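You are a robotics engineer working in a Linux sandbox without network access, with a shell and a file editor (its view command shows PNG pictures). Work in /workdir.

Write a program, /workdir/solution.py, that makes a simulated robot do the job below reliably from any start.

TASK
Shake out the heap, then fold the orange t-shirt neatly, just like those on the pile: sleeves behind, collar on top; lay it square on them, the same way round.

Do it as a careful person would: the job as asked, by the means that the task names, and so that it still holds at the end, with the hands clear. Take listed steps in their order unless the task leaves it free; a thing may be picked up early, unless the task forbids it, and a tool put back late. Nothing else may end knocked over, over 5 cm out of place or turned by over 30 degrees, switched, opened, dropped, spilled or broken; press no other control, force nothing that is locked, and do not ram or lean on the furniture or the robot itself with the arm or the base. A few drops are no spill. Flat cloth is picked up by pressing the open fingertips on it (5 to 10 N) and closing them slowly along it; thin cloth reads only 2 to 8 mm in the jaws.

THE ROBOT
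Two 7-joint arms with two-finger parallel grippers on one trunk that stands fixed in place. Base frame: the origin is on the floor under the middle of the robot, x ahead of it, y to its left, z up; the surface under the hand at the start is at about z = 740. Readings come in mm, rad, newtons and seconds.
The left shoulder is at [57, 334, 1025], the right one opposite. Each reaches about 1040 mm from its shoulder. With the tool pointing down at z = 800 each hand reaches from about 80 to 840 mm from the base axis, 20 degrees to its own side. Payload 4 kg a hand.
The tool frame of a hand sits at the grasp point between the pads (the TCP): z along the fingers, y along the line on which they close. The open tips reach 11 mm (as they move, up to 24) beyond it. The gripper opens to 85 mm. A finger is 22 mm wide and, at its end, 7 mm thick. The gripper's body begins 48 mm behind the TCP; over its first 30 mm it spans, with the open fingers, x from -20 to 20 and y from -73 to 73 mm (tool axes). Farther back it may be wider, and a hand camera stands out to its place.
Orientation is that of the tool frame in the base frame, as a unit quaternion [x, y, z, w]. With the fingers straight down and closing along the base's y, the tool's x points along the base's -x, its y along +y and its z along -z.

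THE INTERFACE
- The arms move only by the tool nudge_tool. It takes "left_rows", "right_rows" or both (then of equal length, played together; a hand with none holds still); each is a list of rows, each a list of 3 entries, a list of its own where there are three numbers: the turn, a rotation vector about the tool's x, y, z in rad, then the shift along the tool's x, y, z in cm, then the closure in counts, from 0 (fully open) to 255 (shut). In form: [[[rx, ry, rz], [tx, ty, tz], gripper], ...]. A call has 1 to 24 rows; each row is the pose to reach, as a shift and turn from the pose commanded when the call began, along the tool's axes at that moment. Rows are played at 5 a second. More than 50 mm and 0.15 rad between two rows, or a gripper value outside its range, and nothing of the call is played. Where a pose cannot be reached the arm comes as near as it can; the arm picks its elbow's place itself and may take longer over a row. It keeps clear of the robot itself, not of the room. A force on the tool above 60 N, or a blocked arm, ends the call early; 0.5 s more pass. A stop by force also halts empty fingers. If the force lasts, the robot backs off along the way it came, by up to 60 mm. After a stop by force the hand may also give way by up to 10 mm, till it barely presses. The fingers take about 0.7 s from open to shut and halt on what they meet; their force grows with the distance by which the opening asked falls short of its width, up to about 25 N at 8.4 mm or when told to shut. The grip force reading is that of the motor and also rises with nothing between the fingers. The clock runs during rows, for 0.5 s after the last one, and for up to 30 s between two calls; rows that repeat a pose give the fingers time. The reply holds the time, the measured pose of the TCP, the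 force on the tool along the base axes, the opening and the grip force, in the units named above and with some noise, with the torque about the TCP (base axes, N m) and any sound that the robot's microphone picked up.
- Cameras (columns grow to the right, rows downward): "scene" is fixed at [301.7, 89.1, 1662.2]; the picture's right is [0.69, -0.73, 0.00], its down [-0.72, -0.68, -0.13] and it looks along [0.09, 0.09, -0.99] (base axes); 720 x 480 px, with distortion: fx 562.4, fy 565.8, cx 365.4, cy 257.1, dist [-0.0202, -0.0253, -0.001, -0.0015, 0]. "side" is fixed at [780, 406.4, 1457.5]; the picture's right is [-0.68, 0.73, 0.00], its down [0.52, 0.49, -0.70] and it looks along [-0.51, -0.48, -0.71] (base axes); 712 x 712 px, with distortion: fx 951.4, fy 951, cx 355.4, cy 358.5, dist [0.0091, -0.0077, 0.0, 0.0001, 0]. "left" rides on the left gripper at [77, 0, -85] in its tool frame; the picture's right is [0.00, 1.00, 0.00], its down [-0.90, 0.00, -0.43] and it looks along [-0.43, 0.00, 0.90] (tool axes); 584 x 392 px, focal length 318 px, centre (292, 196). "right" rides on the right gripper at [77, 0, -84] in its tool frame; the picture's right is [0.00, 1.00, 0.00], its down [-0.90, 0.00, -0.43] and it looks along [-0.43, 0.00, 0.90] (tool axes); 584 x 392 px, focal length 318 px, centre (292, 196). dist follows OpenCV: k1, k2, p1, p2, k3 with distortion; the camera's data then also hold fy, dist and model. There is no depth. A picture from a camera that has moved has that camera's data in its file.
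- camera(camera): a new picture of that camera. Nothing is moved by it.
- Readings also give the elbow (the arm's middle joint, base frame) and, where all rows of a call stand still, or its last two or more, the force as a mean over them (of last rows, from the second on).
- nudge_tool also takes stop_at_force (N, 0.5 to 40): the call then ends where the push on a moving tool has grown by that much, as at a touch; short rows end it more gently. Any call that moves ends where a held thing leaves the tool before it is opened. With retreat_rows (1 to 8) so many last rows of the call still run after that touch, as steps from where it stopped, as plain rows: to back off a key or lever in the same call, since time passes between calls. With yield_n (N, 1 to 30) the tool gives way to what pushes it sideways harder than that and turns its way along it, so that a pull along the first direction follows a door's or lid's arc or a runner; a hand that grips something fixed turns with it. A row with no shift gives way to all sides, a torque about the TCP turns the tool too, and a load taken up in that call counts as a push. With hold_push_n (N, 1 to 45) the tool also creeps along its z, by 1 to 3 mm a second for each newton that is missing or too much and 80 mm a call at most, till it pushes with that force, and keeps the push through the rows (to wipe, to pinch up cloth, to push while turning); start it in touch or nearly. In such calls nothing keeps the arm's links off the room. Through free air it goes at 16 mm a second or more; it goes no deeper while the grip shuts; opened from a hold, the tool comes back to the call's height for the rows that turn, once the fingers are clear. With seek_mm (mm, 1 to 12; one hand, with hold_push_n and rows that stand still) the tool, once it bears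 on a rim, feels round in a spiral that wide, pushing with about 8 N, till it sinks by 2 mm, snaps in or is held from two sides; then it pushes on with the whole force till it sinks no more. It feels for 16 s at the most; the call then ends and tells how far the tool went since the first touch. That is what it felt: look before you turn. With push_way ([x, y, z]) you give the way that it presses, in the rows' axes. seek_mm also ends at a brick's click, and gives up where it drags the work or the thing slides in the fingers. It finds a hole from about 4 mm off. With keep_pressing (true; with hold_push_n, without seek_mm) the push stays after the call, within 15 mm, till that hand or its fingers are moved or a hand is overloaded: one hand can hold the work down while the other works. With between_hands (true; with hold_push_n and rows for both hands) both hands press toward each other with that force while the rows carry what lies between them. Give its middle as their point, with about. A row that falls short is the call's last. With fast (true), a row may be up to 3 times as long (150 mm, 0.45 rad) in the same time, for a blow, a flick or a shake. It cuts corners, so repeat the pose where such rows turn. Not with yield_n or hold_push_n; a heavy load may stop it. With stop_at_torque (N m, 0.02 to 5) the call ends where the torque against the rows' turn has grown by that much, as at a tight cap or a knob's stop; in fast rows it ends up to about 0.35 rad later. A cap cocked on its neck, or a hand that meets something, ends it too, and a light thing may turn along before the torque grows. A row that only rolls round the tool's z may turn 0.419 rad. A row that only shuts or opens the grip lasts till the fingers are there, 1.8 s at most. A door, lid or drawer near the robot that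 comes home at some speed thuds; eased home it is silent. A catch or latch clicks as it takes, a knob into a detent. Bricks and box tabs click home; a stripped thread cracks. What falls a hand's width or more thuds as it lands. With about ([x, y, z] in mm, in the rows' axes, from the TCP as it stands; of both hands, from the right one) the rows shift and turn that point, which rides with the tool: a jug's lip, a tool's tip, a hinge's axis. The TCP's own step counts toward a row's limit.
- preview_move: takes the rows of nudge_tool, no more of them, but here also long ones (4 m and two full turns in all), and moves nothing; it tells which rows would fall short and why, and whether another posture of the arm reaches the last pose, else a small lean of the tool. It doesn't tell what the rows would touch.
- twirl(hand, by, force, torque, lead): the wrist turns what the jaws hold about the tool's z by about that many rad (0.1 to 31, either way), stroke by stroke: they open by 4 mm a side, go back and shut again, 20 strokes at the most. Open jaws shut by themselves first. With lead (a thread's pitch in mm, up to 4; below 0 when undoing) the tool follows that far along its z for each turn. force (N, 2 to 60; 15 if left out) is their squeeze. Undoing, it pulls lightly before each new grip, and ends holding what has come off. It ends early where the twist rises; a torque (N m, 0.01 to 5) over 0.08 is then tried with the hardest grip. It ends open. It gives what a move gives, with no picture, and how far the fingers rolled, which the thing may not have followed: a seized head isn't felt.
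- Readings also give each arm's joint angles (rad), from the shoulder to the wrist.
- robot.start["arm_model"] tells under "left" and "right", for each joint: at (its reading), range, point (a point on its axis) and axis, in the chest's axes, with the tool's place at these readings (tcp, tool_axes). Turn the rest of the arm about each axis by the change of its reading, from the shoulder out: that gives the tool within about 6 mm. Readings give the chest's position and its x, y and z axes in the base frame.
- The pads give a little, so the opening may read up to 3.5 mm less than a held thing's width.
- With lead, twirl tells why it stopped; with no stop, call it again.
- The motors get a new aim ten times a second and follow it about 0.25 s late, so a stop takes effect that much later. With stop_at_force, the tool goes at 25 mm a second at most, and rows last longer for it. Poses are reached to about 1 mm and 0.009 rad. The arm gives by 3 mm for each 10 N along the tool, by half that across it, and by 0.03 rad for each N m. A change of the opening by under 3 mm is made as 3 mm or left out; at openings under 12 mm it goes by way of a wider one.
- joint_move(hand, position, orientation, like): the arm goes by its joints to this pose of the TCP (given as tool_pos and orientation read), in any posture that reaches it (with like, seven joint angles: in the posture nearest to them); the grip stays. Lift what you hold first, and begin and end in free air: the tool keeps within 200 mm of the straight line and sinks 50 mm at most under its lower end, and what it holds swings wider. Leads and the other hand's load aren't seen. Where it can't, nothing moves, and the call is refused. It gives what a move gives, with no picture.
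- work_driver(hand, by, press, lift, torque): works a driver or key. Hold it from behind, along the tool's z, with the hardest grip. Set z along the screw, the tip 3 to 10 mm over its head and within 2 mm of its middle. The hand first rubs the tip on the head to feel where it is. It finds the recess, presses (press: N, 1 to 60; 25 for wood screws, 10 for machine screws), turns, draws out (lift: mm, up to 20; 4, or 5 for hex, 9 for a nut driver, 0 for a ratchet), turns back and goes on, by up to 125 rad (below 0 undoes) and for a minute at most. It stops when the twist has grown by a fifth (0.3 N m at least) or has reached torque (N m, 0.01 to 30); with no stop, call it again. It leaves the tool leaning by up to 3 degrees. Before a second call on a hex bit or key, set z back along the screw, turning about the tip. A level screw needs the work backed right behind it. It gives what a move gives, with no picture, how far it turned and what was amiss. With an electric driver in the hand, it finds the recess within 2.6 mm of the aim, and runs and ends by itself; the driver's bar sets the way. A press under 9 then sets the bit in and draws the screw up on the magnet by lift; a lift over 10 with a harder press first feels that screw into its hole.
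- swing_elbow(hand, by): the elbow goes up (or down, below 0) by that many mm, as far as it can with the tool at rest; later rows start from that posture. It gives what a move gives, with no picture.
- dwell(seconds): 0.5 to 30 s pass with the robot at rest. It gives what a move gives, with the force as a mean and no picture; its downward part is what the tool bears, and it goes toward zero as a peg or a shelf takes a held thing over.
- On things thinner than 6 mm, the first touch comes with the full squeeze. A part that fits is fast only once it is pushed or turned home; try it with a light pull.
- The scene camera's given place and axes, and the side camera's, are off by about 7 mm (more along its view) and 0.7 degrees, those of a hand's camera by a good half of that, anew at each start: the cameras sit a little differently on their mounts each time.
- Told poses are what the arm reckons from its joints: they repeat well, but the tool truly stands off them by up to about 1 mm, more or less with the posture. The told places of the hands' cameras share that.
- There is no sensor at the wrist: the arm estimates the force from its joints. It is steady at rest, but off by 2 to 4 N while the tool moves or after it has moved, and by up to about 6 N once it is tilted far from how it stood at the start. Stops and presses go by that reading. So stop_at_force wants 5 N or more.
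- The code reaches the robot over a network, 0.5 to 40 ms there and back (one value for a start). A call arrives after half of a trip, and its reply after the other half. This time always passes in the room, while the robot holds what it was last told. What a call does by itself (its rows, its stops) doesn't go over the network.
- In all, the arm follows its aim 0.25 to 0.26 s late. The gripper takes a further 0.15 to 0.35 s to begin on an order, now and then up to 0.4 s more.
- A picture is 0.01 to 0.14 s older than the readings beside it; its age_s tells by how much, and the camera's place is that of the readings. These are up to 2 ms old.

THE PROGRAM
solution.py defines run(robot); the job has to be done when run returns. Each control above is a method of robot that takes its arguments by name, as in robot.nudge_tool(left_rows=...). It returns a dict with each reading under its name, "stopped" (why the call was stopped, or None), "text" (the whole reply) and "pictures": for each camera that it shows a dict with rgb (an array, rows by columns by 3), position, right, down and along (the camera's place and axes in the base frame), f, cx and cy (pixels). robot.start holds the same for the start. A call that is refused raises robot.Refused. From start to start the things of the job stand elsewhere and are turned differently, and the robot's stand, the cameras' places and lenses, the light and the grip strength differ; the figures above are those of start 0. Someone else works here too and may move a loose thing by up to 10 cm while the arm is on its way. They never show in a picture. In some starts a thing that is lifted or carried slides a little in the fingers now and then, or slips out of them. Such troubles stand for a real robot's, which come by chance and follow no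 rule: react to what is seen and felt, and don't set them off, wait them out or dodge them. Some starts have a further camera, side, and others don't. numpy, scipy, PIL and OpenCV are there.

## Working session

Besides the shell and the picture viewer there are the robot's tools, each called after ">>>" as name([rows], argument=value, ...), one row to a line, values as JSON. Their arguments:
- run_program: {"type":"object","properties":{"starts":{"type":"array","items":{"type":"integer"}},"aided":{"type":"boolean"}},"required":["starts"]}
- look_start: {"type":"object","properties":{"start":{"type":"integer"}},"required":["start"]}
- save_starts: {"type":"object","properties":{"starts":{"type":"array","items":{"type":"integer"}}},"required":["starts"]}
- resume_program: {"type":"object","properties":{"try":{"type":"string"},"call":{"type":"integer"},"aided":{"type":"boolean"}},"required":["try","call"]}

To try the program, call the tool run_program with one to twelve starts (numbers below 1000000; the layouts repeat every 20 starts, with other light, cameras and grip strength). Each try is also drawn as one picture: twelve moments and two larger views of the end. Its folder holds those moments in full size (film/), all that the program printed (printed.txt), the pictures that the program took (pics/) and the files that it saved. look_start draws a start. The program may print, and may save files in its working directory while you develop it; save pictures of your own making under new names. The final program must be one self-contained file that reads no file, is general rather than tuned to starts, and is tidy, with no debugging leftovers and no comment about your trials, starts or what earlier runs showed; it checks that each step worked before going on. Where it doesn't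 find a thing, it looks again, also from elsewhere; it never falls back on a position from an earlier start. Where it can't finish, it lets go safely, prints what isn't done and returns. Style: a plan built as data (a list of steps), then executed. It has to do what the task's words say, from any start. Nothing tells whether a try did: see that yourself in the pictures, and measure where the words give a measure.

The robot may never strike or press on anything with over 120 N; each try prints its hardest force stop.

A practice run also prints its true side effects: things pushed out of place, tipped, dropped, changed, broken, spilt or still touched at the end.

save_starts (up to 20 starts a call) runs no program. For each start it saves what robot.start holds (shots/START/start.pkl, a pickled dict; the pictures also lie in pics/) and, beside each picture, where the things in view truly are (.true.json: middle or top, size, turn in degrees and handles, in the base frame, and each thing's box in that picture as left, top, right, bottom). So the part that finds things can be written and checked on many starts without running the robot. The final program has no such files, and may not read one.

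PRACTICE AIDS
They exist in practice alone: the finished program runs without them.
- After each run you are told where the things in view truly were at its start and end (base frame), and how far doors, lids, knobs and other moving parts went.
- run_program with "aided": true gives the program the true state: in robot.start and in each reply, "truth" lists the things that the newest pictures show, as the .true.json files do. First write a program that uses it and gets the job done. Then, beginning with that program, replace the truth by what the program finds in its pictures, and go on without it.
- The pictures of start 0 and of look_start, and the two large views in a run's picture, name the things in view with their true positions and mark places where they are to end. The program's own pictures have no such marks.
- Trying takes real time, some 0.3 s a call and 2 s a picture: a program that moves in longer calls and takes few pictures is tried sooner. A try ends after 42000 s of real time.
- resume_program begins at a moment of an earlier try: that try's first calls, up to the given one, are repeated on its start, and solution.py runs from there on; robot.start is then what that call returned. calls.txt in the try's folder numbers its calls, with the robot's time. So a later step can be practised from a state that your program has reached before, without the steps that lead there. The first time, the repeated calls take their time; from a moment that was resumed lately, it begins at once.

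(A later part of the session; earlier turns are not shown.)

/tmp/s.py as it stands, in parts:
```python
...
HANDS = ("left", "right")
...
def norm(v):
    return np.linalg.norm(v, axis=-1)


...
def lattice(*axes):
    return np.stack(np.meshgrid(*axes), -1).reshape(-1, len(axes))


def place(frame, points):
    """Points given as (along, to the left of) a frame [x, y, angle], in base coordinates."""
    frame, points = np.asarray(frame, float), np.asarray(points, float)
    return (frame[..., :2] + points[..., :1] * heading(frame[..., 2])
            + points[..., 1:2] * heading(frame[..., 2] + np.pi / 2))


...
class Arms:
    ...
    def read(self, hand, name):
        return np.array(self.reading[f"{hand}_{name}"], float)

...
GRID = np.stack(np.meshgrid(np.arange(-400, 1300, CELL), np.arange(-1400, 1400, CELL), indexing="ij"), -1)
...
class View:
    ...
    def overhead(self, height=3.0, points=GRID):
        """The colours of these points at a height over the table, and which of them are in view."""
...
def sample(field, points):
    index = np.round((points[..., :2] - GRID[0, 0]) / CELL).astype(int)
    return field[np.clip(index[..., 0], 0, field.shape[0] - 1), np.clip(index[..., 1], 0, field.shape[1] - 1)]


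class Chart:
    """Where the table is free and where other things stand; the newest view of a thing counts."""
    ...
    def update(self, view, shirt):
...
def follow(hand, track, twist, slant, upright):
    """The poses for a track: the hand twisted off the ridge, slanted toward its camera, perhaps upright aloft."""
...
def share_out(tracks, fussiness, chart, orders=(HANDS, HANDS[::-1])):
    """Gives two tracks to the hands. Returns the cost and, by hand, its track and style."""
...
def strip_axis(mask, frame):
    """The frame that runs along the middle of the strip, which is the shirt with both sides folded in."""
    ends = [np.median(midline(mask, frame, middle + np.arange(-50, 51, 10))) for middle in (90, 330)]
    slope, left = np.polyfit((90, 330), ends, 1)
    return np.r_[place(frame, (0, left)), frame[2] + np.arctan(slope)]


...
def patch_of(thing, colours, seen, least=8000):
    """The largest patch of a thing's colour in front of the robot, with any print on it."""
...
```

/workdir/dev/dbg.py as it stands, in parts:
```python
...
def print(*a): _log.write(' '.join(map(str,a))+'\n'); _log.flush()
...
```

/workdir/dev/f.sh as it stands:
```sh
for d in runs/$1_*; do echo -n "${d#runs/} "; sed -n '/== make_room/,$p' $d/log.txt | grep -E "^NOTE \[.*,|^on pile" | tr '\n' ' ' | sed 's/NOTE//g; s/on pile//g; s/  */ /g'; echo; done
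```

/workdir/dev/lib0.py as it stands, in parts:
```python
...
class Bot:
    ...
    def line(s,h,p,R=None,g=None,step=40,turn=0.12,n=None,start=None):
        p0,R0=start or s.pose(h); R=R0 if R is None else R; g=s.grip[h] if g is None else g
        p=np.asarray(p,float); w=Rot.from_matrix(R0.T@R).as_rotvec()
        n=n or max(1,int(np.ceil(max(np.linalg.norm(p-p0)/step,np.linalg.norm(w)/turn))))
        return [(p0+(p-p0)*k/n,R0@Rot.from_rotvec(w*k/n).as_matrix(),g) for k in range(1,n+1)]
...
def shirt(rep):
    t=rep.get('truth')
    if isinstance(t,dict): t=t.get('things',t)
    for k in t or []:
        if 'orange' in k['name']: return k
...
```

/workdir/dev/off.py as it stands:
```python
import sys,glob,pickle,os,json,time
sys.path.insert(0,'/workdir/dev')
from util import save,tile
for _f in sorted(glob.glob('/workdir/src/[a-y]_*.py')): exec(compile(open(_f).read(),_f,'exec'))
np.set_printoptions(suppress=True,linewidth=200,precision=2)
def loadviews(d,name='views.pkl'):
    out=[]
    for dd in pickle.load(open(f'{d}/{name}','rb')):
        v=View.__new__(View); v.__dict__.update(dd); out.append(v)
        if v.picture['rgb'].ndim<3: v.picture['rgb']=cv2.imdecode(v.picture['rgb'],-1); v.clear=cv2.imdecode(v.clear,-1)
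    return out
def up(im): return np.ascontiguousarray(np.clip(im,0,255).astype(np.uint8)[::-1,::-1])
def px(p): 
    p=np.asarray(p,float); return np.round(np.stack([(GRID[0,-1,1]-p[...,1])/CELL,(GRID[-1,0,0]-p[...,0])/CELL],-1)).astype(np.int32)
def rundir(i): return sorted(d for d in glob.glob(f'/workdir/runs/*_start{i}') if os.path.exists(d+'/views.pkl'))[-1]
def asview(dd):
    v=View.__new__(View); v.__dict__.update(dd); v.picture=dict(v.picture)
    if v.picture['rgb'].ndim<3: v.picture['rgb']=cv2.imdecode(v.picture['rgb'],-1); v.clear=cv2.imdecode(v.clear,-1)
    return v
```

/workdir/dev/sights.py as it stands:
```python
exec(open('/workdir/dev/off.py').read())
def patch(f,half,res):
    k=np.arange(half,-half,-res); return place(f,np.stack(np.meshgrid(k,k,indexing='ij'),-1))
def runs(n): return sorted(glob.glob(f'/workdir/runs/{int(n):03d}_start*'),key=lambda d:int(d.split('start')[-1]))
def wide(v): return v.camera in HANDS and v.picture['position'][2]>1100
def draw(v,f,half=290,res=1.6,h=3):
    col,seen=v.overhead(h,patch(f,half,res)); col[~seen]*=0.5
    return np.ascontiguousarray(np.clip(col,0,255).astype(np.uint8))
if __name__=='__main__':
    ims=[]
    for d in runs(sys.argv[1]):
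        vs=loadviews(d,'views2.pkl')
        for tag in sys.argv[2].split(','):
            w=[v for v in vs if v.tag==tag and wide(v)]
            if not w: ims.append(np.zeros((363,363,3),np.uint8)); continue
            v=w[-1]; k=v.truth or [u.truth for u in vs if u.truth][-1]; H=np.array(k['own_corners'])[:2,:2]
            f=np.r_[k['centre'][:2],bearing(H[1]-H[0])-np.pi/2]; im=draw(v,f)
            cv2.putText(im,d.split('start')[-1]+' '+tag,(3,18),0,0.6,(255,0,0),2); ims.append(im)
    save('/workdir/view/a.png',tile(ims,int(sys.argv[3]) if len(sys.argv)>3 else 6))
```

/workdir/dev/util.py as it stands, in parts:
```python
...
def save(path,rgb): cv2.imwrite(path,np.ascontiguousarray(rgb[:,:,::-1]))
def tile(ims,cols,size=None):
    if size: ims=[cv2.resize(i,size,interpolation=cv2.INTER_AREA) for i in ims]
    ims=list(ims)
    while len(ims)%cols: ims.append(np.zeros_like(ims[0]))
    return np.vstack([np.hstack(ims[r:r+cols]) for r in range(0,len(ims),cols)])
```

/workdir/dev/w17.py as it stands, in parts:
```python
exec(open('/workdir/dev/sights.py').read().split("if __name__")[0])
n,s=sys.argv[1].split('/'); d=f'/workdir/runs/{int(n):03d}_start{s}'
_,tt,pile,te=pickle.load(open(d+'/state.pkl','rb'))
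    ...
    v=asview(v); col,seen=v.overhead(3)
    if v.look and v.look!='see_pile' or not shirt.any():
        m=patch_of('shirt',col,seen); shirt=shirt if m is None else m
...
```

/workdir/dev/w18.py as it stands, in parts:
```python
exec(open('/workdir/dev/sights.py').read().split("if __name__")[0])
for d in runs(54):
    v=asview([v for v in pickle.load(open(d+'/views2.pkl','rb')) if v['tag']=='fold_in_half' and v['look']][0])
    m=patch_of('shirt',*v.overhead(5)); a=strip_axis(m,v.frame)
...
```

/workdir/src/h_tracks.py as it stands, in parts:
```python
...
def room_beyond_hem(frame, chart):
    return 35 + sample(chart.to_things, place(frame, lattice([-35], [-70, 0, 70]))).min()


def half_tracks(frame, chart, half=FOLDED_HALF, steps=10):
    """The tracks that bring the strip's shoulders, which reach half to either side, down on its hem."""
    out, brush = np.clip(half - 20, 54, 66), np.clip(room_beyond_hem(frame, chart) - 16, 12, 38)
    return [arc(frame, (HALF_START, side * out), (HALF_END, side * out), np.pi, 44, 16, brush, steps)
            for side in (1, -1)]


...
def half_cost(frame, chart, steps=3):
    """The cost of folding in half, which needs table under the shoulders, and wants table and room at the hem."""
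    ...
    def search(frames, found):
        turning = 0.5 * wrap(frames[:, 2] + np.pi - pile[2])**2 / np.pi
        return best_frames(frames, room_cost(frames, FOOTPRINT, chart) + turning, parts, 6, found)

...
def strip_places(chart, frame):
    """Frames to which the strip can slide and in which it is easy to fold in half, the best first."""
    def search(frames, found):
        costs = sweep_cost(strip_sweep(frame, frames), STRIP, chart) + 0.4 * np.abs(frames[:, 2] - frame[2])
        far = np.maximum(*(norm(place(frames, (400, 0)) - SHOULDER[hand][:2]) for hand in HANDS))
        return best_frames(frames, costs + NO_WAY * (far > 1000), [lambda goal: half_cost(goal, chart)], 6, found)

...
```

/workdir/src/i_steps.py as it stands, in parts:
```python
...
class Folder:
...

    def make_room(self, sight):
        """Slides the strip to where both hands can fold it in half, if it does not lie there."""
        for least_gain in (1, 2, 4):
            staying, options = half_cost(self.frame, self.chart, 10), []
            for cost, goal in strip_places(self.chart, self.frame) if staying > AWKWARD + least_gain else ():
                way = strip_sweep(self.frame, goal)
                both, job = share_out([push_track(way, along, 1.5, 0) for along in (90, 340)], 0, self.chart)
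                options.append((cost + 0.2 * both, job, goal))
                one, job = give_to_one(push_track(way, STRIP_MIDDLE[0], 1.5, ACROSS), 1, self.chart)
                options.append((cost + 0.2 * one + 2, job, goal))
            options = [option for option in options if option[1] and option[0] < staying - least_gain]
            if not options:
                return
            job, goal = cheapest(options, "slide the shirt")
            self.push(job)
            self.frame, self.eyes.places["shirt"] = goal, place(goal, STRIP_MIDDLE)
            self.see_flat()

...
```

>>> run_program(starts=[221,222,223,224,226,229,230,232,234,235,236,238])

```text
start 221: the program ran to its end; ended at 370 s after 142 calls; force stops 0; side effects: none; picture: runs/055_start221/film.png
truly, at the start (base frame, mm): small orange t-shirt middle [632.0, 192.0, 772.0], its own corners (two of the hem, then the upper outer ends) [[711.0, 202.0, 741.0], [639.0, 189.0, 741.0], [575.0, 287.0, 741.0], [692.0, 119.0, 741.0]], the middle of its top edge [546.0, 209.0, 745.0], 20% lying open; squeezer cone middle [658.0, 415.0, 773.0], turned -84.0 degrees; folded teal t-shirt middle [718.0, -331.0, 783.0], turned -104.0 degrees; squeezer beaker middle [691.0, 523.0, 787.0], turned -84.0 degrees; pip ring middle [744.0, 424.0, 759.0], turned -84.0 degrees; folded blue t-shirt middle [727.0, -327.0, 762.0], turned -106.0 degrees; linen board middle [724.0, -327.0, 746.0], turned -105.0 degrees; squeezer board middle [756.0, 482.0, 746.0], turned -84.0 degrees; squeezer cover middle [847.0, 432.0, 785.0], turned -84.0 degrees
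truly, at the end (base frame, mm): small orange t-shirt middle [695.0, -332.0, 805.0], its own corners (two of the hem, then the upper outer ends) [[768.0, -316.0, 802.0], [758.0, -365.0, 804.0], [713.0, -364.0, 810.0], [738.0, -301.0, 802.0]], the middle of its top edge [814.0, -339.0, 795.0], 29% lying open; squeezer cone middle [658.0, 415.0, 773.0], turned -84.0 degrees

start 222: the program ran to its end; ended at 440 s after 164 calls; force stops 0; side effects: none; picture: runs/055_start222/film.png
truly, at the start (base frame, mm): small orange t-shirt middle [651.0, 142.0, 772.0], its own corners (two of the hem, then the upper outer ends) [[729.0, 158.0, 741.0], [658.0, 140.0, 741.0], [589.0, 233.0, 741.0], [716.0, 74.0, 741.0]], the middle of its top edge [565.0, 154.0, 745.0], 21% lying open; folded teal t-shirt middle [692.0, -222.0, 783.0], turned -113.0 degrees; squeezer cone middle [623.0, 419.0, 773.0], turned -83.0 degrees; folded blue t-shirt middle [700.0, -218.0, 762.0], turned -116.0 degrees; squeezer beaker middle [655.0, 528.0, 787.0], turned -83.0 degrees; linen board middle [698.0, -220.0, 746.0], turned -114.0 degrees; pip ring middle [710.0, 429.0, 759.0], turned -83.0 degrees; squeezer board middle [721.0, 487.0, 746.0], turned -83.0 degrees; squeezer cover middle [812.0, 438.0, 785.0], turned -83.0 degrees; squeezer strainer middle [779.0, 548.0, 765.0], turned -83.0 degrees
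truly, at the end (base frame, mm): small orange t-shirt middle [682.0, -214.0, 806.0], its own corners (two of the hem, then the upper outer ends) [[781.0, -219.0, 807.0], [749.0, -278.0, 799.0], [682.0, -253.0, 807.0], [679.0, -107.0, 795.0]], the middle of its top edge [776.0, -256.0, 796.0], 27% lying open; squeezer cone middle [623.0, 419.0, 773.0], turned -83.0 degrees; squeezer beaker middle [655.0, 528.0, 787.0], turned -83.0 degrees

start 223: the program ran to its end; ended at 404 s after 157 calls; force stops 0; side effects: none; picture: runs/055_start223/film.png
truly, at the start (base frame, mm): small orange t-shirt middle [605.0, 123.0, 772.0], its own corners (two of the hem, then the upper outer ends) [[677.0, 157.0, 741.0], [613.0, 122.0, 741.0], [522.0, 195.0, 741.0], [685.0, 73.0, 741.0]], the middle of its top edge [519.0, 112.0, 745.0], 20% lying open; squeezer cone middle [568.0, 357.0, 773.0], turned -91.0 degrees; folded teal t-shirt middle [549.0, -294.0, 783.0], turned -68.0 degrees; folded blue t-shirt middle [557.0, -287.0, 762.0], turned -71.0 degrees; linen board middle [552.0, -288.0, 746.0], turned -70.0 degrees; pip ring middle [655.0, 355.0, 759.0], turned -91.0 degrees; squeezer beaker middle [616.0, 460.0, 787.0], turned -91.0 degrees; squeezer board middle [674.0, 411.0, 746.0], turned -91.0 degrees; squeezer cover middle [758.0, 349.0, 785.0], turned -91.0 degrees; squeezer strainer middle [741.0, 462.0, 765.0], turned -91.0 degrees
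truly, at the end (base frame, mm): small orange t-shirt middle [532.0, -301.0, 805.0], its own corners (two of the hem, then the upper outer ends) [[590.0, -231.0, 803.0], [608.0, -302.0, 805.0], [570.0, -315.0, 806.0], [519.0, -207.0, 801.0]], the middle of its top edge [636.0, -249.0, 795.0], 30% lying open; folded teal t-shirt middle [549.0, -294.0, 783.0], turned -68.0 degrees; squeezer cone middle [568.0, 357.0, 773.0], turned -91.0 degrees; squeezer beaker middle [616.0, 460.0, 787.0], turned -91.0 degrees; folded blue t-shirt middle [557.0, -287.0, 762.0], turned -71.0 degrees; linen board middle [552.0, -288.0, 746.0], turned -70.0 degrees; pip ring middle [655.0, 355.0, 759.0], turned -91.0 degrees

start 224: the program ran to its end; ended at 387 s after 146 calls; force stops 0; side effects: none; picture: runs/055_start224/film.png
truly, at the start (base frame, mm): small orange t-shirt middle [501.0, 235.0, 772.0], its own corners (two of the hem, then the upper outer ends) [[580.0, 227.0, 741.0], [507.0, 231.0, 741.0], [468.0, 340.0, 741.0], [543.0, 151.0, 741.0]], the middle of its top edge [422.0, 271.0, 745.0], 21% lying open; squeezer cone middle [508.0, 462.0, 773.0], turned -91.0 degrees; squeezer beaker middle [553.0, 566.0, 787.0], turned -91.0 degrees; pip ring middle [595.0, 462.0, 759.0], turned -91.0 degrees; folded teal t-shirt middle [492.0, -275.0, 783.0], turned -105.0 degrees; squeezer board middle [613.0, 518.0, 746.0], turned -91.0 degrees; squeezer cover middle [697.0, 457.0, 785.0], turned -91.0 degrees; folded blue t-shirt middle [502.0, -275.0, 762.0], turned -108.0 degrees; linen board middle [498.0, -272.0, 746.0], turned -106.0 degrees; squeezer strainer middle [679.0, 570.0, 765.0], turned -91.0 degrees
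truly, at the end (base frame, mm): small orange t-shirt middle [491.0, -282.0, 805.0], its own corners (two of the hem, then the upper outer ends) [[563.0, -262.0, 804.0], [537.0, -333.0, 801.0], [496.0, -343.0, 810.0], [543.0, -244.0, 811.0]], the middle of its top edge [601.0, -321.0, 791.0], 29% lying open; squeezer cone middle [508.0, 462.0, 773.0], turned -91.0 degrees; folded teal t-shirt middle [492.0, -275.0, 783.0], turned -105.0 degrees; squeezer beaker middle [553.0, 566.0, 787.0], turned -91.0 degrees; folded blue t-shirt middle [502.0, -275.0, 762.0], turned -108.0 degrees; pip ring middle [595.0, 462.0, 759.0], turned -91.0 degrees; linen board middle [498.0, -272.0, 746.0], turned -106.0 degrees; squeezer board middle [613.0, 518.0, 746.0], turned -91.0 degrees; squeezer cover middle [697.0, 457.0, 785.0], turned -91.0 degrees

start 226: the program ran to its end; ended at 377 s after 156 calls; force stops 0; side effects: none; picture: runs/055_start226/film.png
truly, at the start (base frame, mm): small orange t-shirt middle [605.0, -477.0, 772.0], its own corners (two of the hem, then the upper outer ends) [[656.0, -538.0, 741.0], [606.0, -485.0, 741.0], [655.0, -379.0, 741.0], [576.0, -567.0, 741.0]], the middle of its top edge [573.0, -396.0, 745.0], 21% lying open; folded teal t-shirt middle [365.0, -734.0, 783.0], turned -128.0 degrees; folded blue t-shirt middle [377.0, -737.0, 762.0], turned -131.0 degrees; linen board middle [372.0, -733.0, 746.0], turned -129.0 degrees
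truly, at the end (base frame, mm): small orange t-shirt middle [352.0, -729.0, 805.0], its own corners (two of the hem, then the upper outer ends) [[419.0, -752.0, 803.0], [357.0, -798.0, 809.0], [371.0, -769.0, 803.0], [398.0, -688.0, 803.0]], the middle of its top edge [457.0, -797.0, 795.0], 29% lying open; folded teal t-shirt middle [365.0, -734.0, 783.0], turned -128.0 degrees; folded blue t-shirt middle [377.0, -737.0, 762.0], turned -131.0 degrees

start 229: the program ran to its end; ended at 354 s after 147 calls; force stops 0; side effects: none; picture: runs/055_start229/film.png
truly, at the start (base frame, mm): small orange t-shirt middle [525.0, -381.0, 772.0], its own corners (two of the hem, then the upper outer ends) [[600.0, -358.0, 741.0], [532.0, -383.0, 741.0], [453.0, -298.0, 741.0], [597.0, -443.0, 741.0]], the middle of its top edge [438.0, -380.0, 745.0], 21% lying open; squeezer cone middle [546.0, -127.0, 773.0], turned -87.0 degrees; squeezer beaker middle [586.0, -21.0, 787.0], turned -87.0 degrees; pip ring middle [633.0, -122.0, 759.0], turned -87.0 degrees; squeezer board middle [648.0, -66.0, 746.0], turned -87.0 degrees; squeezer cover middle [736.0, -121.0, 785.0], turned -87.0 degrees; squeezer strainer middle [711.0, -9.0, 765.0], turned -87.0 degrees; folded teal t-shirt middle [575.0, -848.0, 783.0], turned -74.0 degrees
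truly, at the end (base frame, mm): small orange t-shirt middle [568.0, -861.0, 804.0], its own corners (two of the hem, then the upper outer ends) [[633.0, -802.0, 803.0], [640.0, -875.0, 806.0], [599.0, -871.0, 810.0], [573.0, -806.0, 802.0]], the middle of its top edge [676.0, -821.0, 796.0], 30% lying open

start 230: the program ran to its end; ended at 361 s after 137 calls; force stops 0; side effects: none; picture: runs/055_start230/film.png
truly, at the start (base frame, mm): small orange t-shirt middle [572.0, -113.0, 772.0], its own corners (two of the hem, then the upper outer ends) [[650.0, -128.0, 741.0], [578.0, -118.0, 741.0], [548.0, -5.0, 741.0], [607.0, -201.0, 741.0]], the middle of its top edge [496.0, -70.0, 745.0], 21% lying open; squeezer cone middle [600.0, 202.0, 773.0], turned -96.0 degrees; folded teal t-shirt middle [498.0, -463.0, 783.0], turned -92.0 degrees; squeezer beaker middle [655.0, 301.0, 787.0], turned -96.0 degrees; pip ring middle [686.0, 193.0, 759.0], turned -96.0 degrees; folded blue t-shirt middle [511.0, -458.0, 762.0], turned -95.0 degrees; linen board middle [504.0, -459.0, 746.0], turned -93.0 degrees; squeezer board middle [710.0, 247.0, 746.0], turned -96.0 degrees; squeezer cover middle [788.0, 178.0, 785.0], turned -96.0 degrees; squeezer strainer middle [780.0, 293.0, 765.0], turned -96.0 degrees
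truly, at the end (base frame, mm): small orange t-shirt middle [487.0, -467.0, 805.0], its own corners (two of the hem, then the upper outer ends) [[561.0, -435.0, 803.0], [551.0, -496.0, 802.0], [517.0, -508.0, 806.0], [517.0, -435.0, 802.0]], the middle of its top edge [604.0, -469.0, 795.0], 29% lying open; folded teal t-shirt middle [498.0, -463.0, 783.0], turned -92.0 degrees; folded blue t-shirt middle [511.0, -458.0, 762.0], turned -95.0 degrees; linen board middle [504.0, -459.0, 746.0], turned -93.0 degrees; squeezer beaker middle [655.0, 301.0, 787.0], turned -96.0 degrees

start 232: the program ran to its end; ended at 386 s after 151 calls; force stops 0; side effects: none; picture: runs/055_start232/film.png
truly, at the start (base frame, mm): small orange t-shirt middle [395.0, 395.0, 772.0], its own corners (two of the hem, then the upper outer ends) [[474.0, 387.0, 741.0], [401.0, 390.0, 741.0], [361.0, 499.0, 741.0], [437.0, 310.0, 741.0]], the middle of its top edge [315.0, 430.0, 745.0], 21% lying open; squeezer cover middle [623.0, 623.0, 785.0], turned -90.0 degrees; pip ring middle [520.0, 628.0, 759.0], turned -90.0 degrees; squeezer cone middle [433.0, 629.0, 773.0], turned -90.0 degrees; folded teal t-shirt middle [421.0, -41.0, 783.0], turned -80.0 degrees; folded blue t-shirt middle [432.0, -29.0, 762.0], turned -83.0 degrees; squeezer beaker middle [479.0, 732.0, 787.0], turned -90.0 degrees; squeezer board middle [539.0, 684.0, 746.0], turned -90.0 degrees; linen board middle [425.0, -36.0, 746.0], turned -81.0 degrees; squeezer strainer middle [604.0, 737.0, 765.0], turned -90.0 degrees
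truly, at the end (base frame, mm): small orange t-shirt middle [410.0, -52.0, 806.0], its own corners (two of the hem, then the upper outer ends) [[489.0, -3.0, 805.0], [486.0, -52.0, 803.0], [424.0, -85.0, 804.0], [403.0, 4.0, 803.0]], the middle of its top edge [519.0, -15.0, 795.0], 28% lying open; squeezer cone middle [433.0, 629.0, 773.0], turned -90.0 degrees; pip ring middle [520.0, 628.0, 759.0], turned -90.0 degrees; squeezer cover middle [623.0, 623.0, 785.0], turned -90.0 degrees; squeezer beaker middle [479.0, 732.0, 787.0], turned -90.0 degrees

start 234: the program ran to its end; ended at 338 s after 149 calls; force stops 0; side effects: none; picture: runs/055_start234/film.png
truly, at the start (base frame, mm): small orange t-shirt middle [570.0, -464.0, 772.0], its own corners (two of the hem, then the upper outer ends) [[649.0, -453.0, 741.0], [577.0, -467.0, 741.0], [513.0, -370.0, 741.0], [631.0, -536.0, 741.0]], the middle of its top edge [485.0, -448.0, 745.0], 21% lying open; squeezer cone middle [590.0, -172.0, 773.0], turned -96.0 degrees; squeezer beaker middle [646.0, -73.0, 787.0], turned -96.0 degrees; pip ring middle [677.0, -181.0, 759.0], turned -96.0 degrees; squeezer board middle [700.0, -127.0, 746.0], turned -96.0 degrees
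truly, at the end (base frame, mm): small orange t-shirt middle [519.0, -827.0, 805.0], its own corners (two of the hem, then the upper outer ends) [[615.0, -814.0, 810.0], [582.0, -905.0, 799.0], [518.0, -878.0, 808.0], [509.0, -776.0, 808.0]], the middle of its top edge [620.0, -873.0, 795.0], 28% lying open

start 235: the program ran to its end; ended at 331 s after 144 calls; force stops 0; side effects: none; picture: runs/055_start235/film.png
truly, at the start (base frame, mm): small orange t-shirt middle [530.0, -412.0, 772.0], its own corners (two of the hem, then the upper outer ends) [[572.0, -479.0, 741.0], [530.0, -419.0, 741.0], [592.0, -321.0, 741.0], [489.0, -497.0, 741.0]], the middle of its top edge [509.0, -327.0, 745.0], 21% lying open; folded teal t-shirt middle [210.0, -686.0, 783.0], turned -146.0 degrees; folded blue t-shirt middle [216.0, -695.0, 762.0], turned -148.0 degrees; linen board middle [217.0, -688.0, 746.0], turned -147.0 degrees
truly, at the end (base frame, mm): small orange t-shirt middle [211.0, -673.0, 805.0], its own corners (two of the hem, then the upper outer ends) [[256.0, -712.0, 801.0], [190.0, -740.0, 809.0], [251.0, -725.0, 803.0], [250.0, -654.0, 808.0]], the middle of its top edge [281.0, -779.0, 794.0], 31% lying open; folded teal t-shirt middle [210.0, -686.0, 783.0], turned -146.0 degrees; folded blue t-shirt middle [216.0, -695.0, 762.0], turned -148.0 degrees

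start 236: the program ran to its end; ended at 410 s after 147 calls; force stops 0; side effects: none; picture: runs/055_start236/film.png
truly, at the start (base frame, mm): small orange t-shirt middle [641.0, -28.0, 772.0], its own corners (two of the hem, then the upper outer ends) [[713.0, -60.0, 741.0], [645.0, -34.0, 741.0], [642.0, 82.0, 741.0], [654.0, -121.0, 741.0]], the middle of its top edge [577.0, 31.0, 745.0], 21% lying open; squeezer cone middle [706.0, 285.0, 773.0], turned -94.0 degrees; folded teal t-shirt middle [607.0, -394.0, 783.0], turned -78.0 degrees; folded blue t-shirt middle [617.0, -383.0, 762.0], turned -81.0 degrees; linen board middle [611.0, -389.0, 746.0], turned -79.0 degrees; squeezer beaker middle [757.0, 385.0, 787.0], turned -94.0 degrees
truly, at the end (base frame, mm): small orange t-shirt middle [595.0, -408.0, 805.0], its own corners (two of the hem, then the upper outer ends) [[660.0, -357.0, 803.0], [662.0, -406.0, 803.0], [628.0, -449.0, 809.0], [600.0, -359.0, 802.0]], the middle of its top edge [703.0, -369.0, 795.0], 29% lying open; folded teal t-shirt middle [607.0, -395.0, 783.0], turned -78.0 degrees; folded blue t-shirt middle [617.0, -383.0, 762.0], turned -81.0 degrees; linen board middle [611.0, -389.0, 746.0], turned -79.0 degrees

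start 238: the program ran to its end; ended at 1534 s after 574 calls; force stops 0; side effects: none; picture: runs/055_start238/film.png
truly, at the start (base frame, mm): small orange t-shirt middle [451.0, 421.0, 772.0], its own corners (two of the hem, then the upper outer ends) [[487.0, 492.0, 741.0], [457.0, 425.0, 741.0], [341.0, 429.0, 741.0], [545.0, 430.0, 741.0]], the middle of its top edge [389.0, 361.0, 745.0], 21% lying open; squeezer cone middle [319.0, 687.0, 773.0], turned -50.0 degrees; pip ring middle [386.0, 743.0, 759.0], turned -50.0 degrees; squeezer cover middle [467.0, 807.0, 785.0], turned -50.0 degrees; squeezer beaker middle [287.0, 796.0, 787.0], turned -50.0 degrees; squeezer board middle [364.0, 798.0, 746.0], turned -50.0 degrees
truly, at the end (base frame, mm): small orange t-shirt middle [762.0, 132.0, 806.0], its own corners (two of the hem, then the upper outer ends) [[819.0, 196.0, 803.0], [838.0, 154.0, 800.0], [797.0, 125.0, 807.0], [669.0, 176.0, 801.0]], the middle of its top edge [856.0, 212.0, 795.0], 28% lying open; squeezer cone middle [319.0, 687.0, 773.0], turned -50.0 degrees
```

```bash
cd /workdir; sh dev/f.sh 055; grep -H "While\|Not done" runs/055_*/log.txt | cut -c10-160; N=250 python dev/pk.py 55 all fold_in_half:-1,stand_back:-1 6
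```

```text
055_start221  [-19,-13,-19] [-27,-16,-30,-11,-36,-29] [ 3. 290.] -1.7 [-17,-15,-27,-10,-31,-25,-5] [-9. -3.] 8.5 
055_start222  [-19,-14,-21] [-27,-20,-25,-11,-37,-29] [ -1. 292.] 2.4 [-21,-8,-32,-9,-32,-23,-16] [-0. 1.] 1.6 
055_start223  [-15,-14,-23] [-27,-22,-22,-12,-38,-33] [ 11. 287.] 2.3 [-21,-9,-29,-7,-27,-23,-9] [-7. -2.] 5.1 
055_start224  [-15,-11,-21] [-31,-33,-11,-12,-29,-27] [ -3. 289.] 0.3 [-25,-19,-20,-5,-17,-21,-11] [ 8. -9.] -4.7 
055_start226  [-23,-14,-21] [-27,-18,-24,-11,-29,-27] [ -2. 288.] -3.7 [-19,-15,-29,-11,-22,-21,-14] [ 2. -5.] 1.6 
055_start229  [-23,-12,-20] [-28,-21,-24,-12,-34,-21] [ 4. 288.] -5.0 [-25,-16,-23,-9,-20,-23,-15] [-2. -6.] 2.0 
055_start230  [-25,-13,-21] [-31,-16,-29,-13,-38,-29] [ 2. 288.] -0.4 [-21,-13,-33,-12,-34,-21,-18] [ 2. -1.] 1.0 
055_start232  [-22,-14,-11] [-32,-19,-23,-11,-41,-25] [ 3. 287.] 3.0 [-24,-15,-29,-12,-29,-19,-4] [-3. -7.] 6.0 
055_start234  [-23,-15,-22] [-32,-10,-33,-11,-41,-31] [ -0. 285.] -3.3 [-20,-10,-37,-13,-30,-21,-17] [0. 0.] -0.7 
055_start235  [-23,-14,-21] [-12,-8,-31,-10,-42,-19] [ 1. 292.] 0.2 [-11,-12,-32,-11,-31,-17,-6] [6. 5.] -4.1 
055_start236  [-21,-14,-20] [-22,-19,-27,-12,-42,-27] [ -1. 288.] 0.7 [-16,-11,-25,-7,-31,-17,-11] [-5. -8.] 4.1 
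055_start238  [-23,-15,-17] [-22,4,-42,-10,-44,-27] [ 5. 290.] 0.7 [-23,-12,-18] [-30,28,-66,-7,-36,-9] [ -1. 290.] 1.3 [-19,-14,-20] [-24,-15,-25,-8,-52,-27] [ 1. 287.] -0.5 [-15,-13,-29,-9,-44,-19,-13] [ 3. -7.] -1.7 
start232/log.txt:While about to fold the first sleeve behind: the shirt seems to have been moved
start238/log.txt:While about to lay it on the pile: the shirt is too wide
start238/log.txt:While about to shake out the heap: the shirt did not come open
start238/log.txt:While about to lay it on the pile: the shirt is too wide
```

View /workdir/view/a.png

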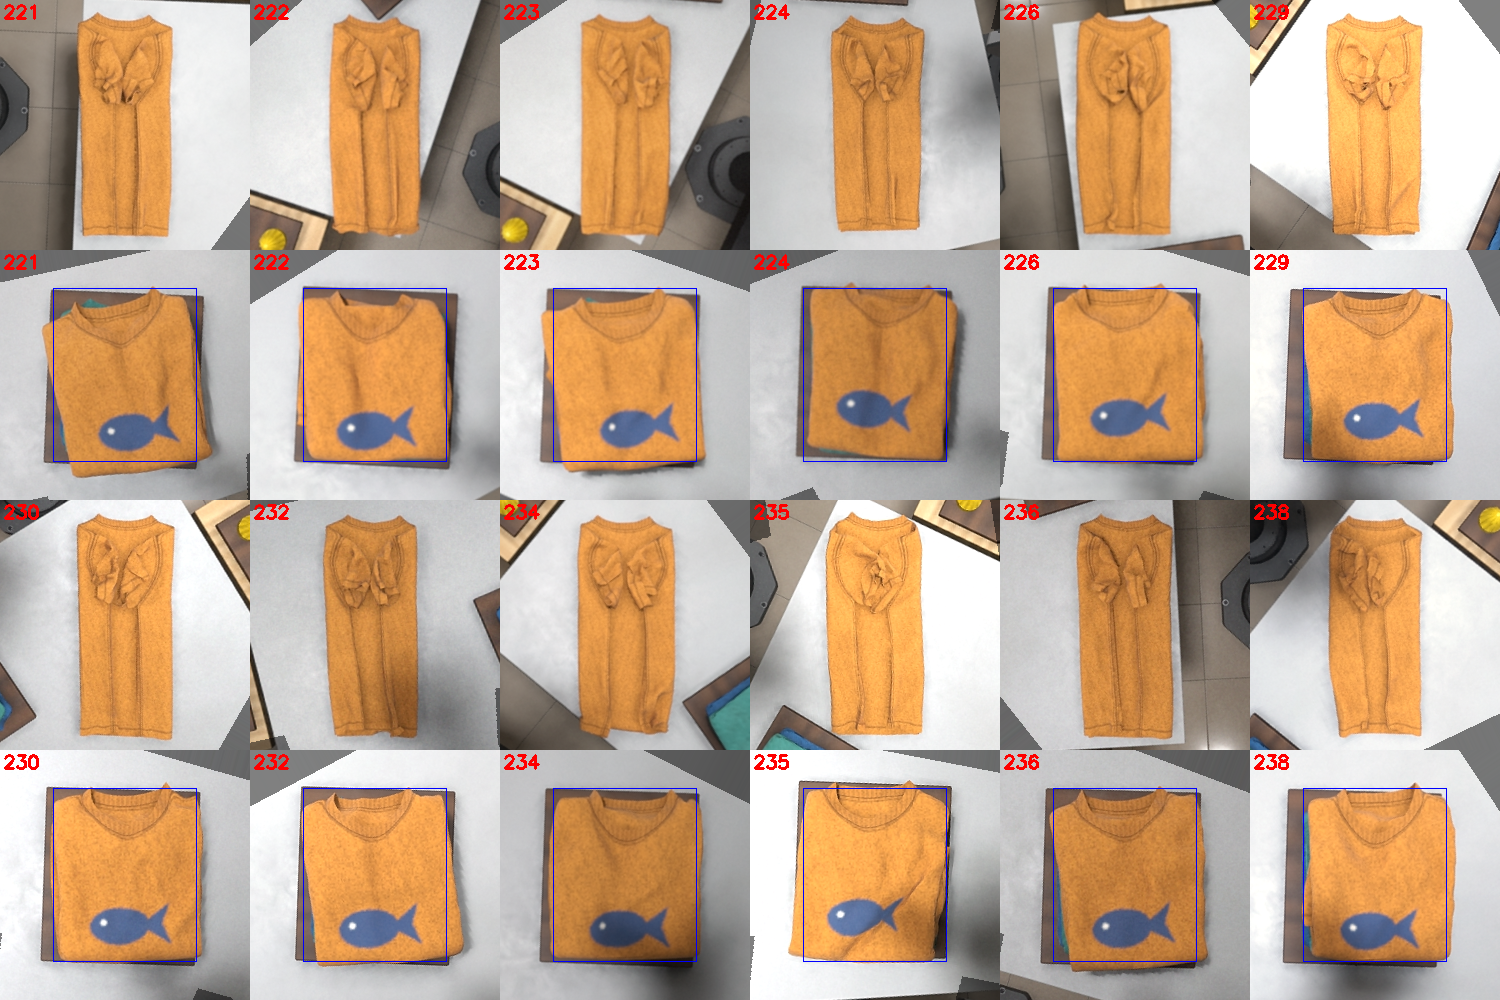

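```bash
cd /workdir && cat > dev/w19.py <<'E'
exec(open('/workdir/dev/sights.py').read().split("if __name__")[0])
import re
cols=[]; N=int(os.environ.get('N',270))
for r in sys.argv[1].split(','):
    n,s=r.split('/'); d=f'/workdir/runs/{int(n):03d}_start{s}'
    vs=[v for v in pickle.load(open(d+'/views2.pkl','rb')) if v['look']]
    for p in open(d+'/log.txt').read().split('== '):
        if p.startswith('fold_in'): print(s,*[re.sub(' +',' ',l) for l in p.split('\n') if re.search('JOB|carry|!move',l)],sep='\n  ')
    for i,v in enumerate(vs):
        if v['tag']!='fold_in_half': continue
        a,b=asview(v),asview(vs[i+1]); ax=strip_axis(patch_of('shirt',*a.overhead(5)),a.frame)
        ims=[np.ascontiguousarray(draw(u,np.r_[place(ax,(c,0)),ax[2]],half,2*half/N,h)[:N,:N]) for u,c,half,h in ((a,215,250,5),(a,90,150,5),(b,90,150,10))]
        for im in ims: cv2.line(im,(N//2,0),(N//2,N),(0,0,255),1); cv2.putText(im,s,(3,18),0,0.6,(255,0,0),2)
        cols.append(np.vstack(ims))
save('/workdir/view/a.png',np.hstack(cols))
E
python dev/w19.py 55/238,54/218,55/235,54/215
```

```text
238
  JOB l [648. 366.] [ 0. -0.3 0. 0.45] lean 0.31>0.46 r [590. 247.] [0. 0. 1. 0.45] lean 0.32>0.30
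  [175] carry t 329.0 l p[277 541 760] F[2.1, -0.2, 4.2] w4.3 r p[222 426 759] F[-0.4, 0.4, 2.0] w2.3
238
  JOB l [618. 295.] [ 0. -0.3 0. 0.45] lean 0.31>0.46 r [540. 188.] [ 0. -0.3 0. 0.45] lean 0.10>0.31
  [ 67] carry t 968.4 l p[285 535 761] F[1.6, 0.9, 0.5] w4.1 r p[208 426 758] F[0.2, 0.2, 1.3] w3.5
238
  JOB l [296. 528.] [-3.14 -0.3 0. 0.45] lean 0.31>0.17 r [273. 398.] [-3.14 -0.3 0. 0.45] lean 0.26>0.73
  [142] carry t 1456.0 l p[699 457 756] F[-0.3, -1.0, 1.0] w2.3 r p[675 325 762] F[-2.4, -0.8, 0.8] w4.1
218
  JOB l [611. 288.] [ 0. -0.3 0. 0.45] lean 0.31>0.46 r [535. 181.] [ 0. -0.3 0. 0.45] lean 0.09>0.31
  [115] carry t 277.9 l p[284 537 761] F[1.5, -0.1, 2.3] w4.0 r p[208 429 758] F[-0.1, -0.2, -0.3] w2.2
218
  JOB l [633. 301.] [ 0. -0.3 0. 0.45] lean 0.31>0.46 r [560. 191.] [ 0. -0.3 0. 0.45] lean 0.14>0.31
  [ 99] carry t 901.3 l p[294 533 759] F[2.2, -1.4, 1.7] w4.0 r p[221 422 758] F[-0.9, -0.1, -0.1] w3.2
235
  JOB l [ 495. -253.] [-3.14 -0.3 0. 0. ] lean 0.22>1.12 r [ 615. -308.] [-3.14 -0.3 0. 0.45] lean 0.31>0.46
  [196] carry t 249.9 l p[ 326 -624 762] F[1.0, 0.7, 1.9] w4.0 r p[ 446 -681 760] F[-2.5, -0.2, 1.3] w3.5
215
  JOB l [ 601. -288.] [-3.14 -0.3 0. 0.45] lean 0.44>0.63 r [ 671. -400.] [-3.14 0. 1. 0.45] lean 0.07>0.00
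  [125] carry t 237.1 l p[ 259 -513 761] F[1.0, -1.7, 3.2] w3.4 r p[ 328 -626 757] F[0.7, 1.4, 1.1] w3.4
```

View /workdir/view/a.png

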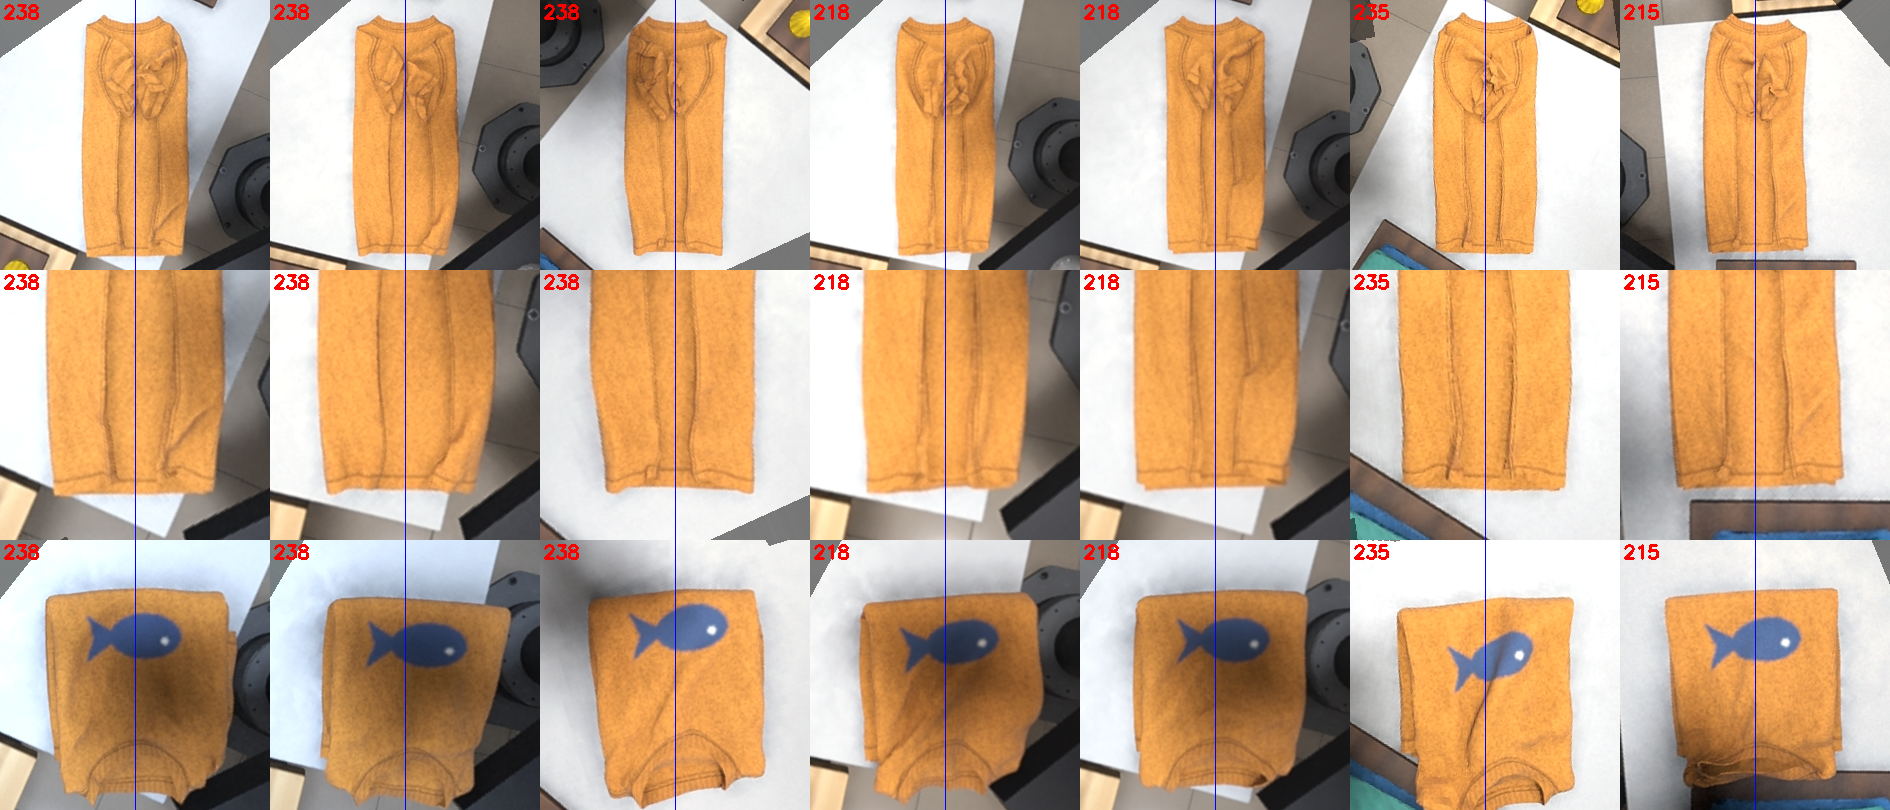

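```bash
cd /workdir && cat > dev/w20.py <<'E'
exec(open('/workdir/dev/sights.py').read().split("if __name__")[0])
ims=[]
for r in sys.argv[1].split(','):
    n,s=r.split('/'); d=f'/workdir/runs/{int(n):03d}_start{s}'
    cache=d+'/chart_mr.pkl'
    if not os.path.exists(cache) or os.environ.get('F'):
        c=Chart(); shirt=np.zeros(GRID.shape[:2],bool)
        for v in pickle.load(open(d+'/views2.pkl','rb'))[2:]:
            if not (v['look'] or v['tag']=='survey') or v['camera'] not in HANDS: continue
            v=asview(v)
            if v.look and v.look!='see_pile' or not shirt.any():
                m=patch_of('shirt',*v.overhead(3)); shirt=shirt if m is None else m
            c.update(v,shirt)
            if v.tag=='make_room': break
        pickle.dump((c.room,c.to_things,c.to_edge,v.__dict__),open(cache,'wb'))
    c=Chart(); c.room,c.to_things,c.to_edge,v=pickle.load(open(cache,'rb')); v=asview(v); f=v.frame
    col,seen=v.overhead(0); col[~seen]*=0.3; col[np.abs(c.to_edge)<3]=(0,255,0); col[np.abs(c.to_things)<3]=(255,0,0); im=up(col)
    t=time.time(); S=strip_places(c,f); print(s,f'stay {half_cost(f,c,10):.1f} {time.time()-t:.0f}s')
    for i,(k,g) in enumerate(S[:1]):
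        cost,job=share_out(half_tracks(g,c),14,c)
        print(f'   {k:.1f}',(g-f).round(2),f'half {half_cost(g,c):.1f} arms {cost:.1f} hem {room_beyond_hem(g,c):.0f} over',sample(c.to_edge,place(g,lattice([0,100],[-85,85]))).min().round(),*[f'{s[:3]} {norm(follow(h,t[1],*s[:3])[4:6]):.2f}>{norm(follow(h,t[-2],*s[:3])[4:6]):.2f}' for h,(t,s) in (job or {}).items()])
        cv2.polylines(im,[px(place(g,[(0,88),(0,-88),(410,-88),(432,0),(410,88)]))],True,(0,0,255),1)
    x,y=px(place(f,(215,0))); im=np.ascontiguousarray(im[y-200:y+200,x-200:x+200]); cv2.putText(im,s,(3,18),0,0.6,(255,255,0),2); ims.append(im)
save('/workdir/view/'+os.environ.get('O','a')+'.png',tile(ims,4))
E
python dev/w20.py 55/238,54/218,50/158,55/235,54/215,50/155,55/222,55/223 | sed -E 's/ +/ /g'
```

```text
238 stay 4.9 13s
 2.5 [-165.2 -109.8 0.2] half 1.6 arms 1.2 hem 67 over -23.0 [ 0. -0.3 0. ] 0.31>0.46 [ 0. -0.3 0. ] 0.16>0.35
218 stay 5.7 12s
 3.2 [-134.8 -150. 0.2] half 1.9 arms 1.5 hem 71 over -33.0 [ 0. -0.3 0. ] 0.31>0.46 [ 0. -0.3 0. ] 0.10>0.29
158 stay 6.5 12s
 2.9 [-140.2 -140.2 0.3] half 1.8 arms 1.3 hem 66 over -25.0 [ 0. -0.3 0. ] 0.31>0.46 [ 0. -0.3 0. ] 0.15>0.33
235 stay 103.0 6s
 10.1 [25. 34.8 0.75] half 7.3 arms 5.1 hem 25 over 153.0 [ 2.88 -0.3 0. ] 0.17>1.12 [-3.14 -0.3 0. ] 0.31>0.46
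215 stay 104.1 5s
 10.1 [-75. 134.8 0.1] half 7.3 arms 3.3 hem 13 over 52.0 [-3.14 -0.3 0. ] 0.44>0.57 [-3.14 0. 0. ] 0.07>0.35
155 stay 104.7 6s
 10.1 [-75. 150. 0.1] half 7.1 arms 3.3 hem 18 over 52.0 [-3.14 -0.3 0. ] 0.44>0.56 [-3.14 0. 0. ] 0.07>0.35
222 stay 39.4 52s
 5.2 [-84.8 200. -1.15] half 2.5 arms 2.0 hem 81 over -35.0 [0. 0. 0.] 0.11>0.35 [-3.14 -0.3 1. ] 0.31>0.30
223 stay 20.5 72s
 4.0 [-84.8 200. -0.85] half 2.0 arms 1.5 hem 95 over -36.0 [ 0. -0.3 0. ] 0.19>0.46 [-3.14 0. 0. ] 0.07>0.26
```

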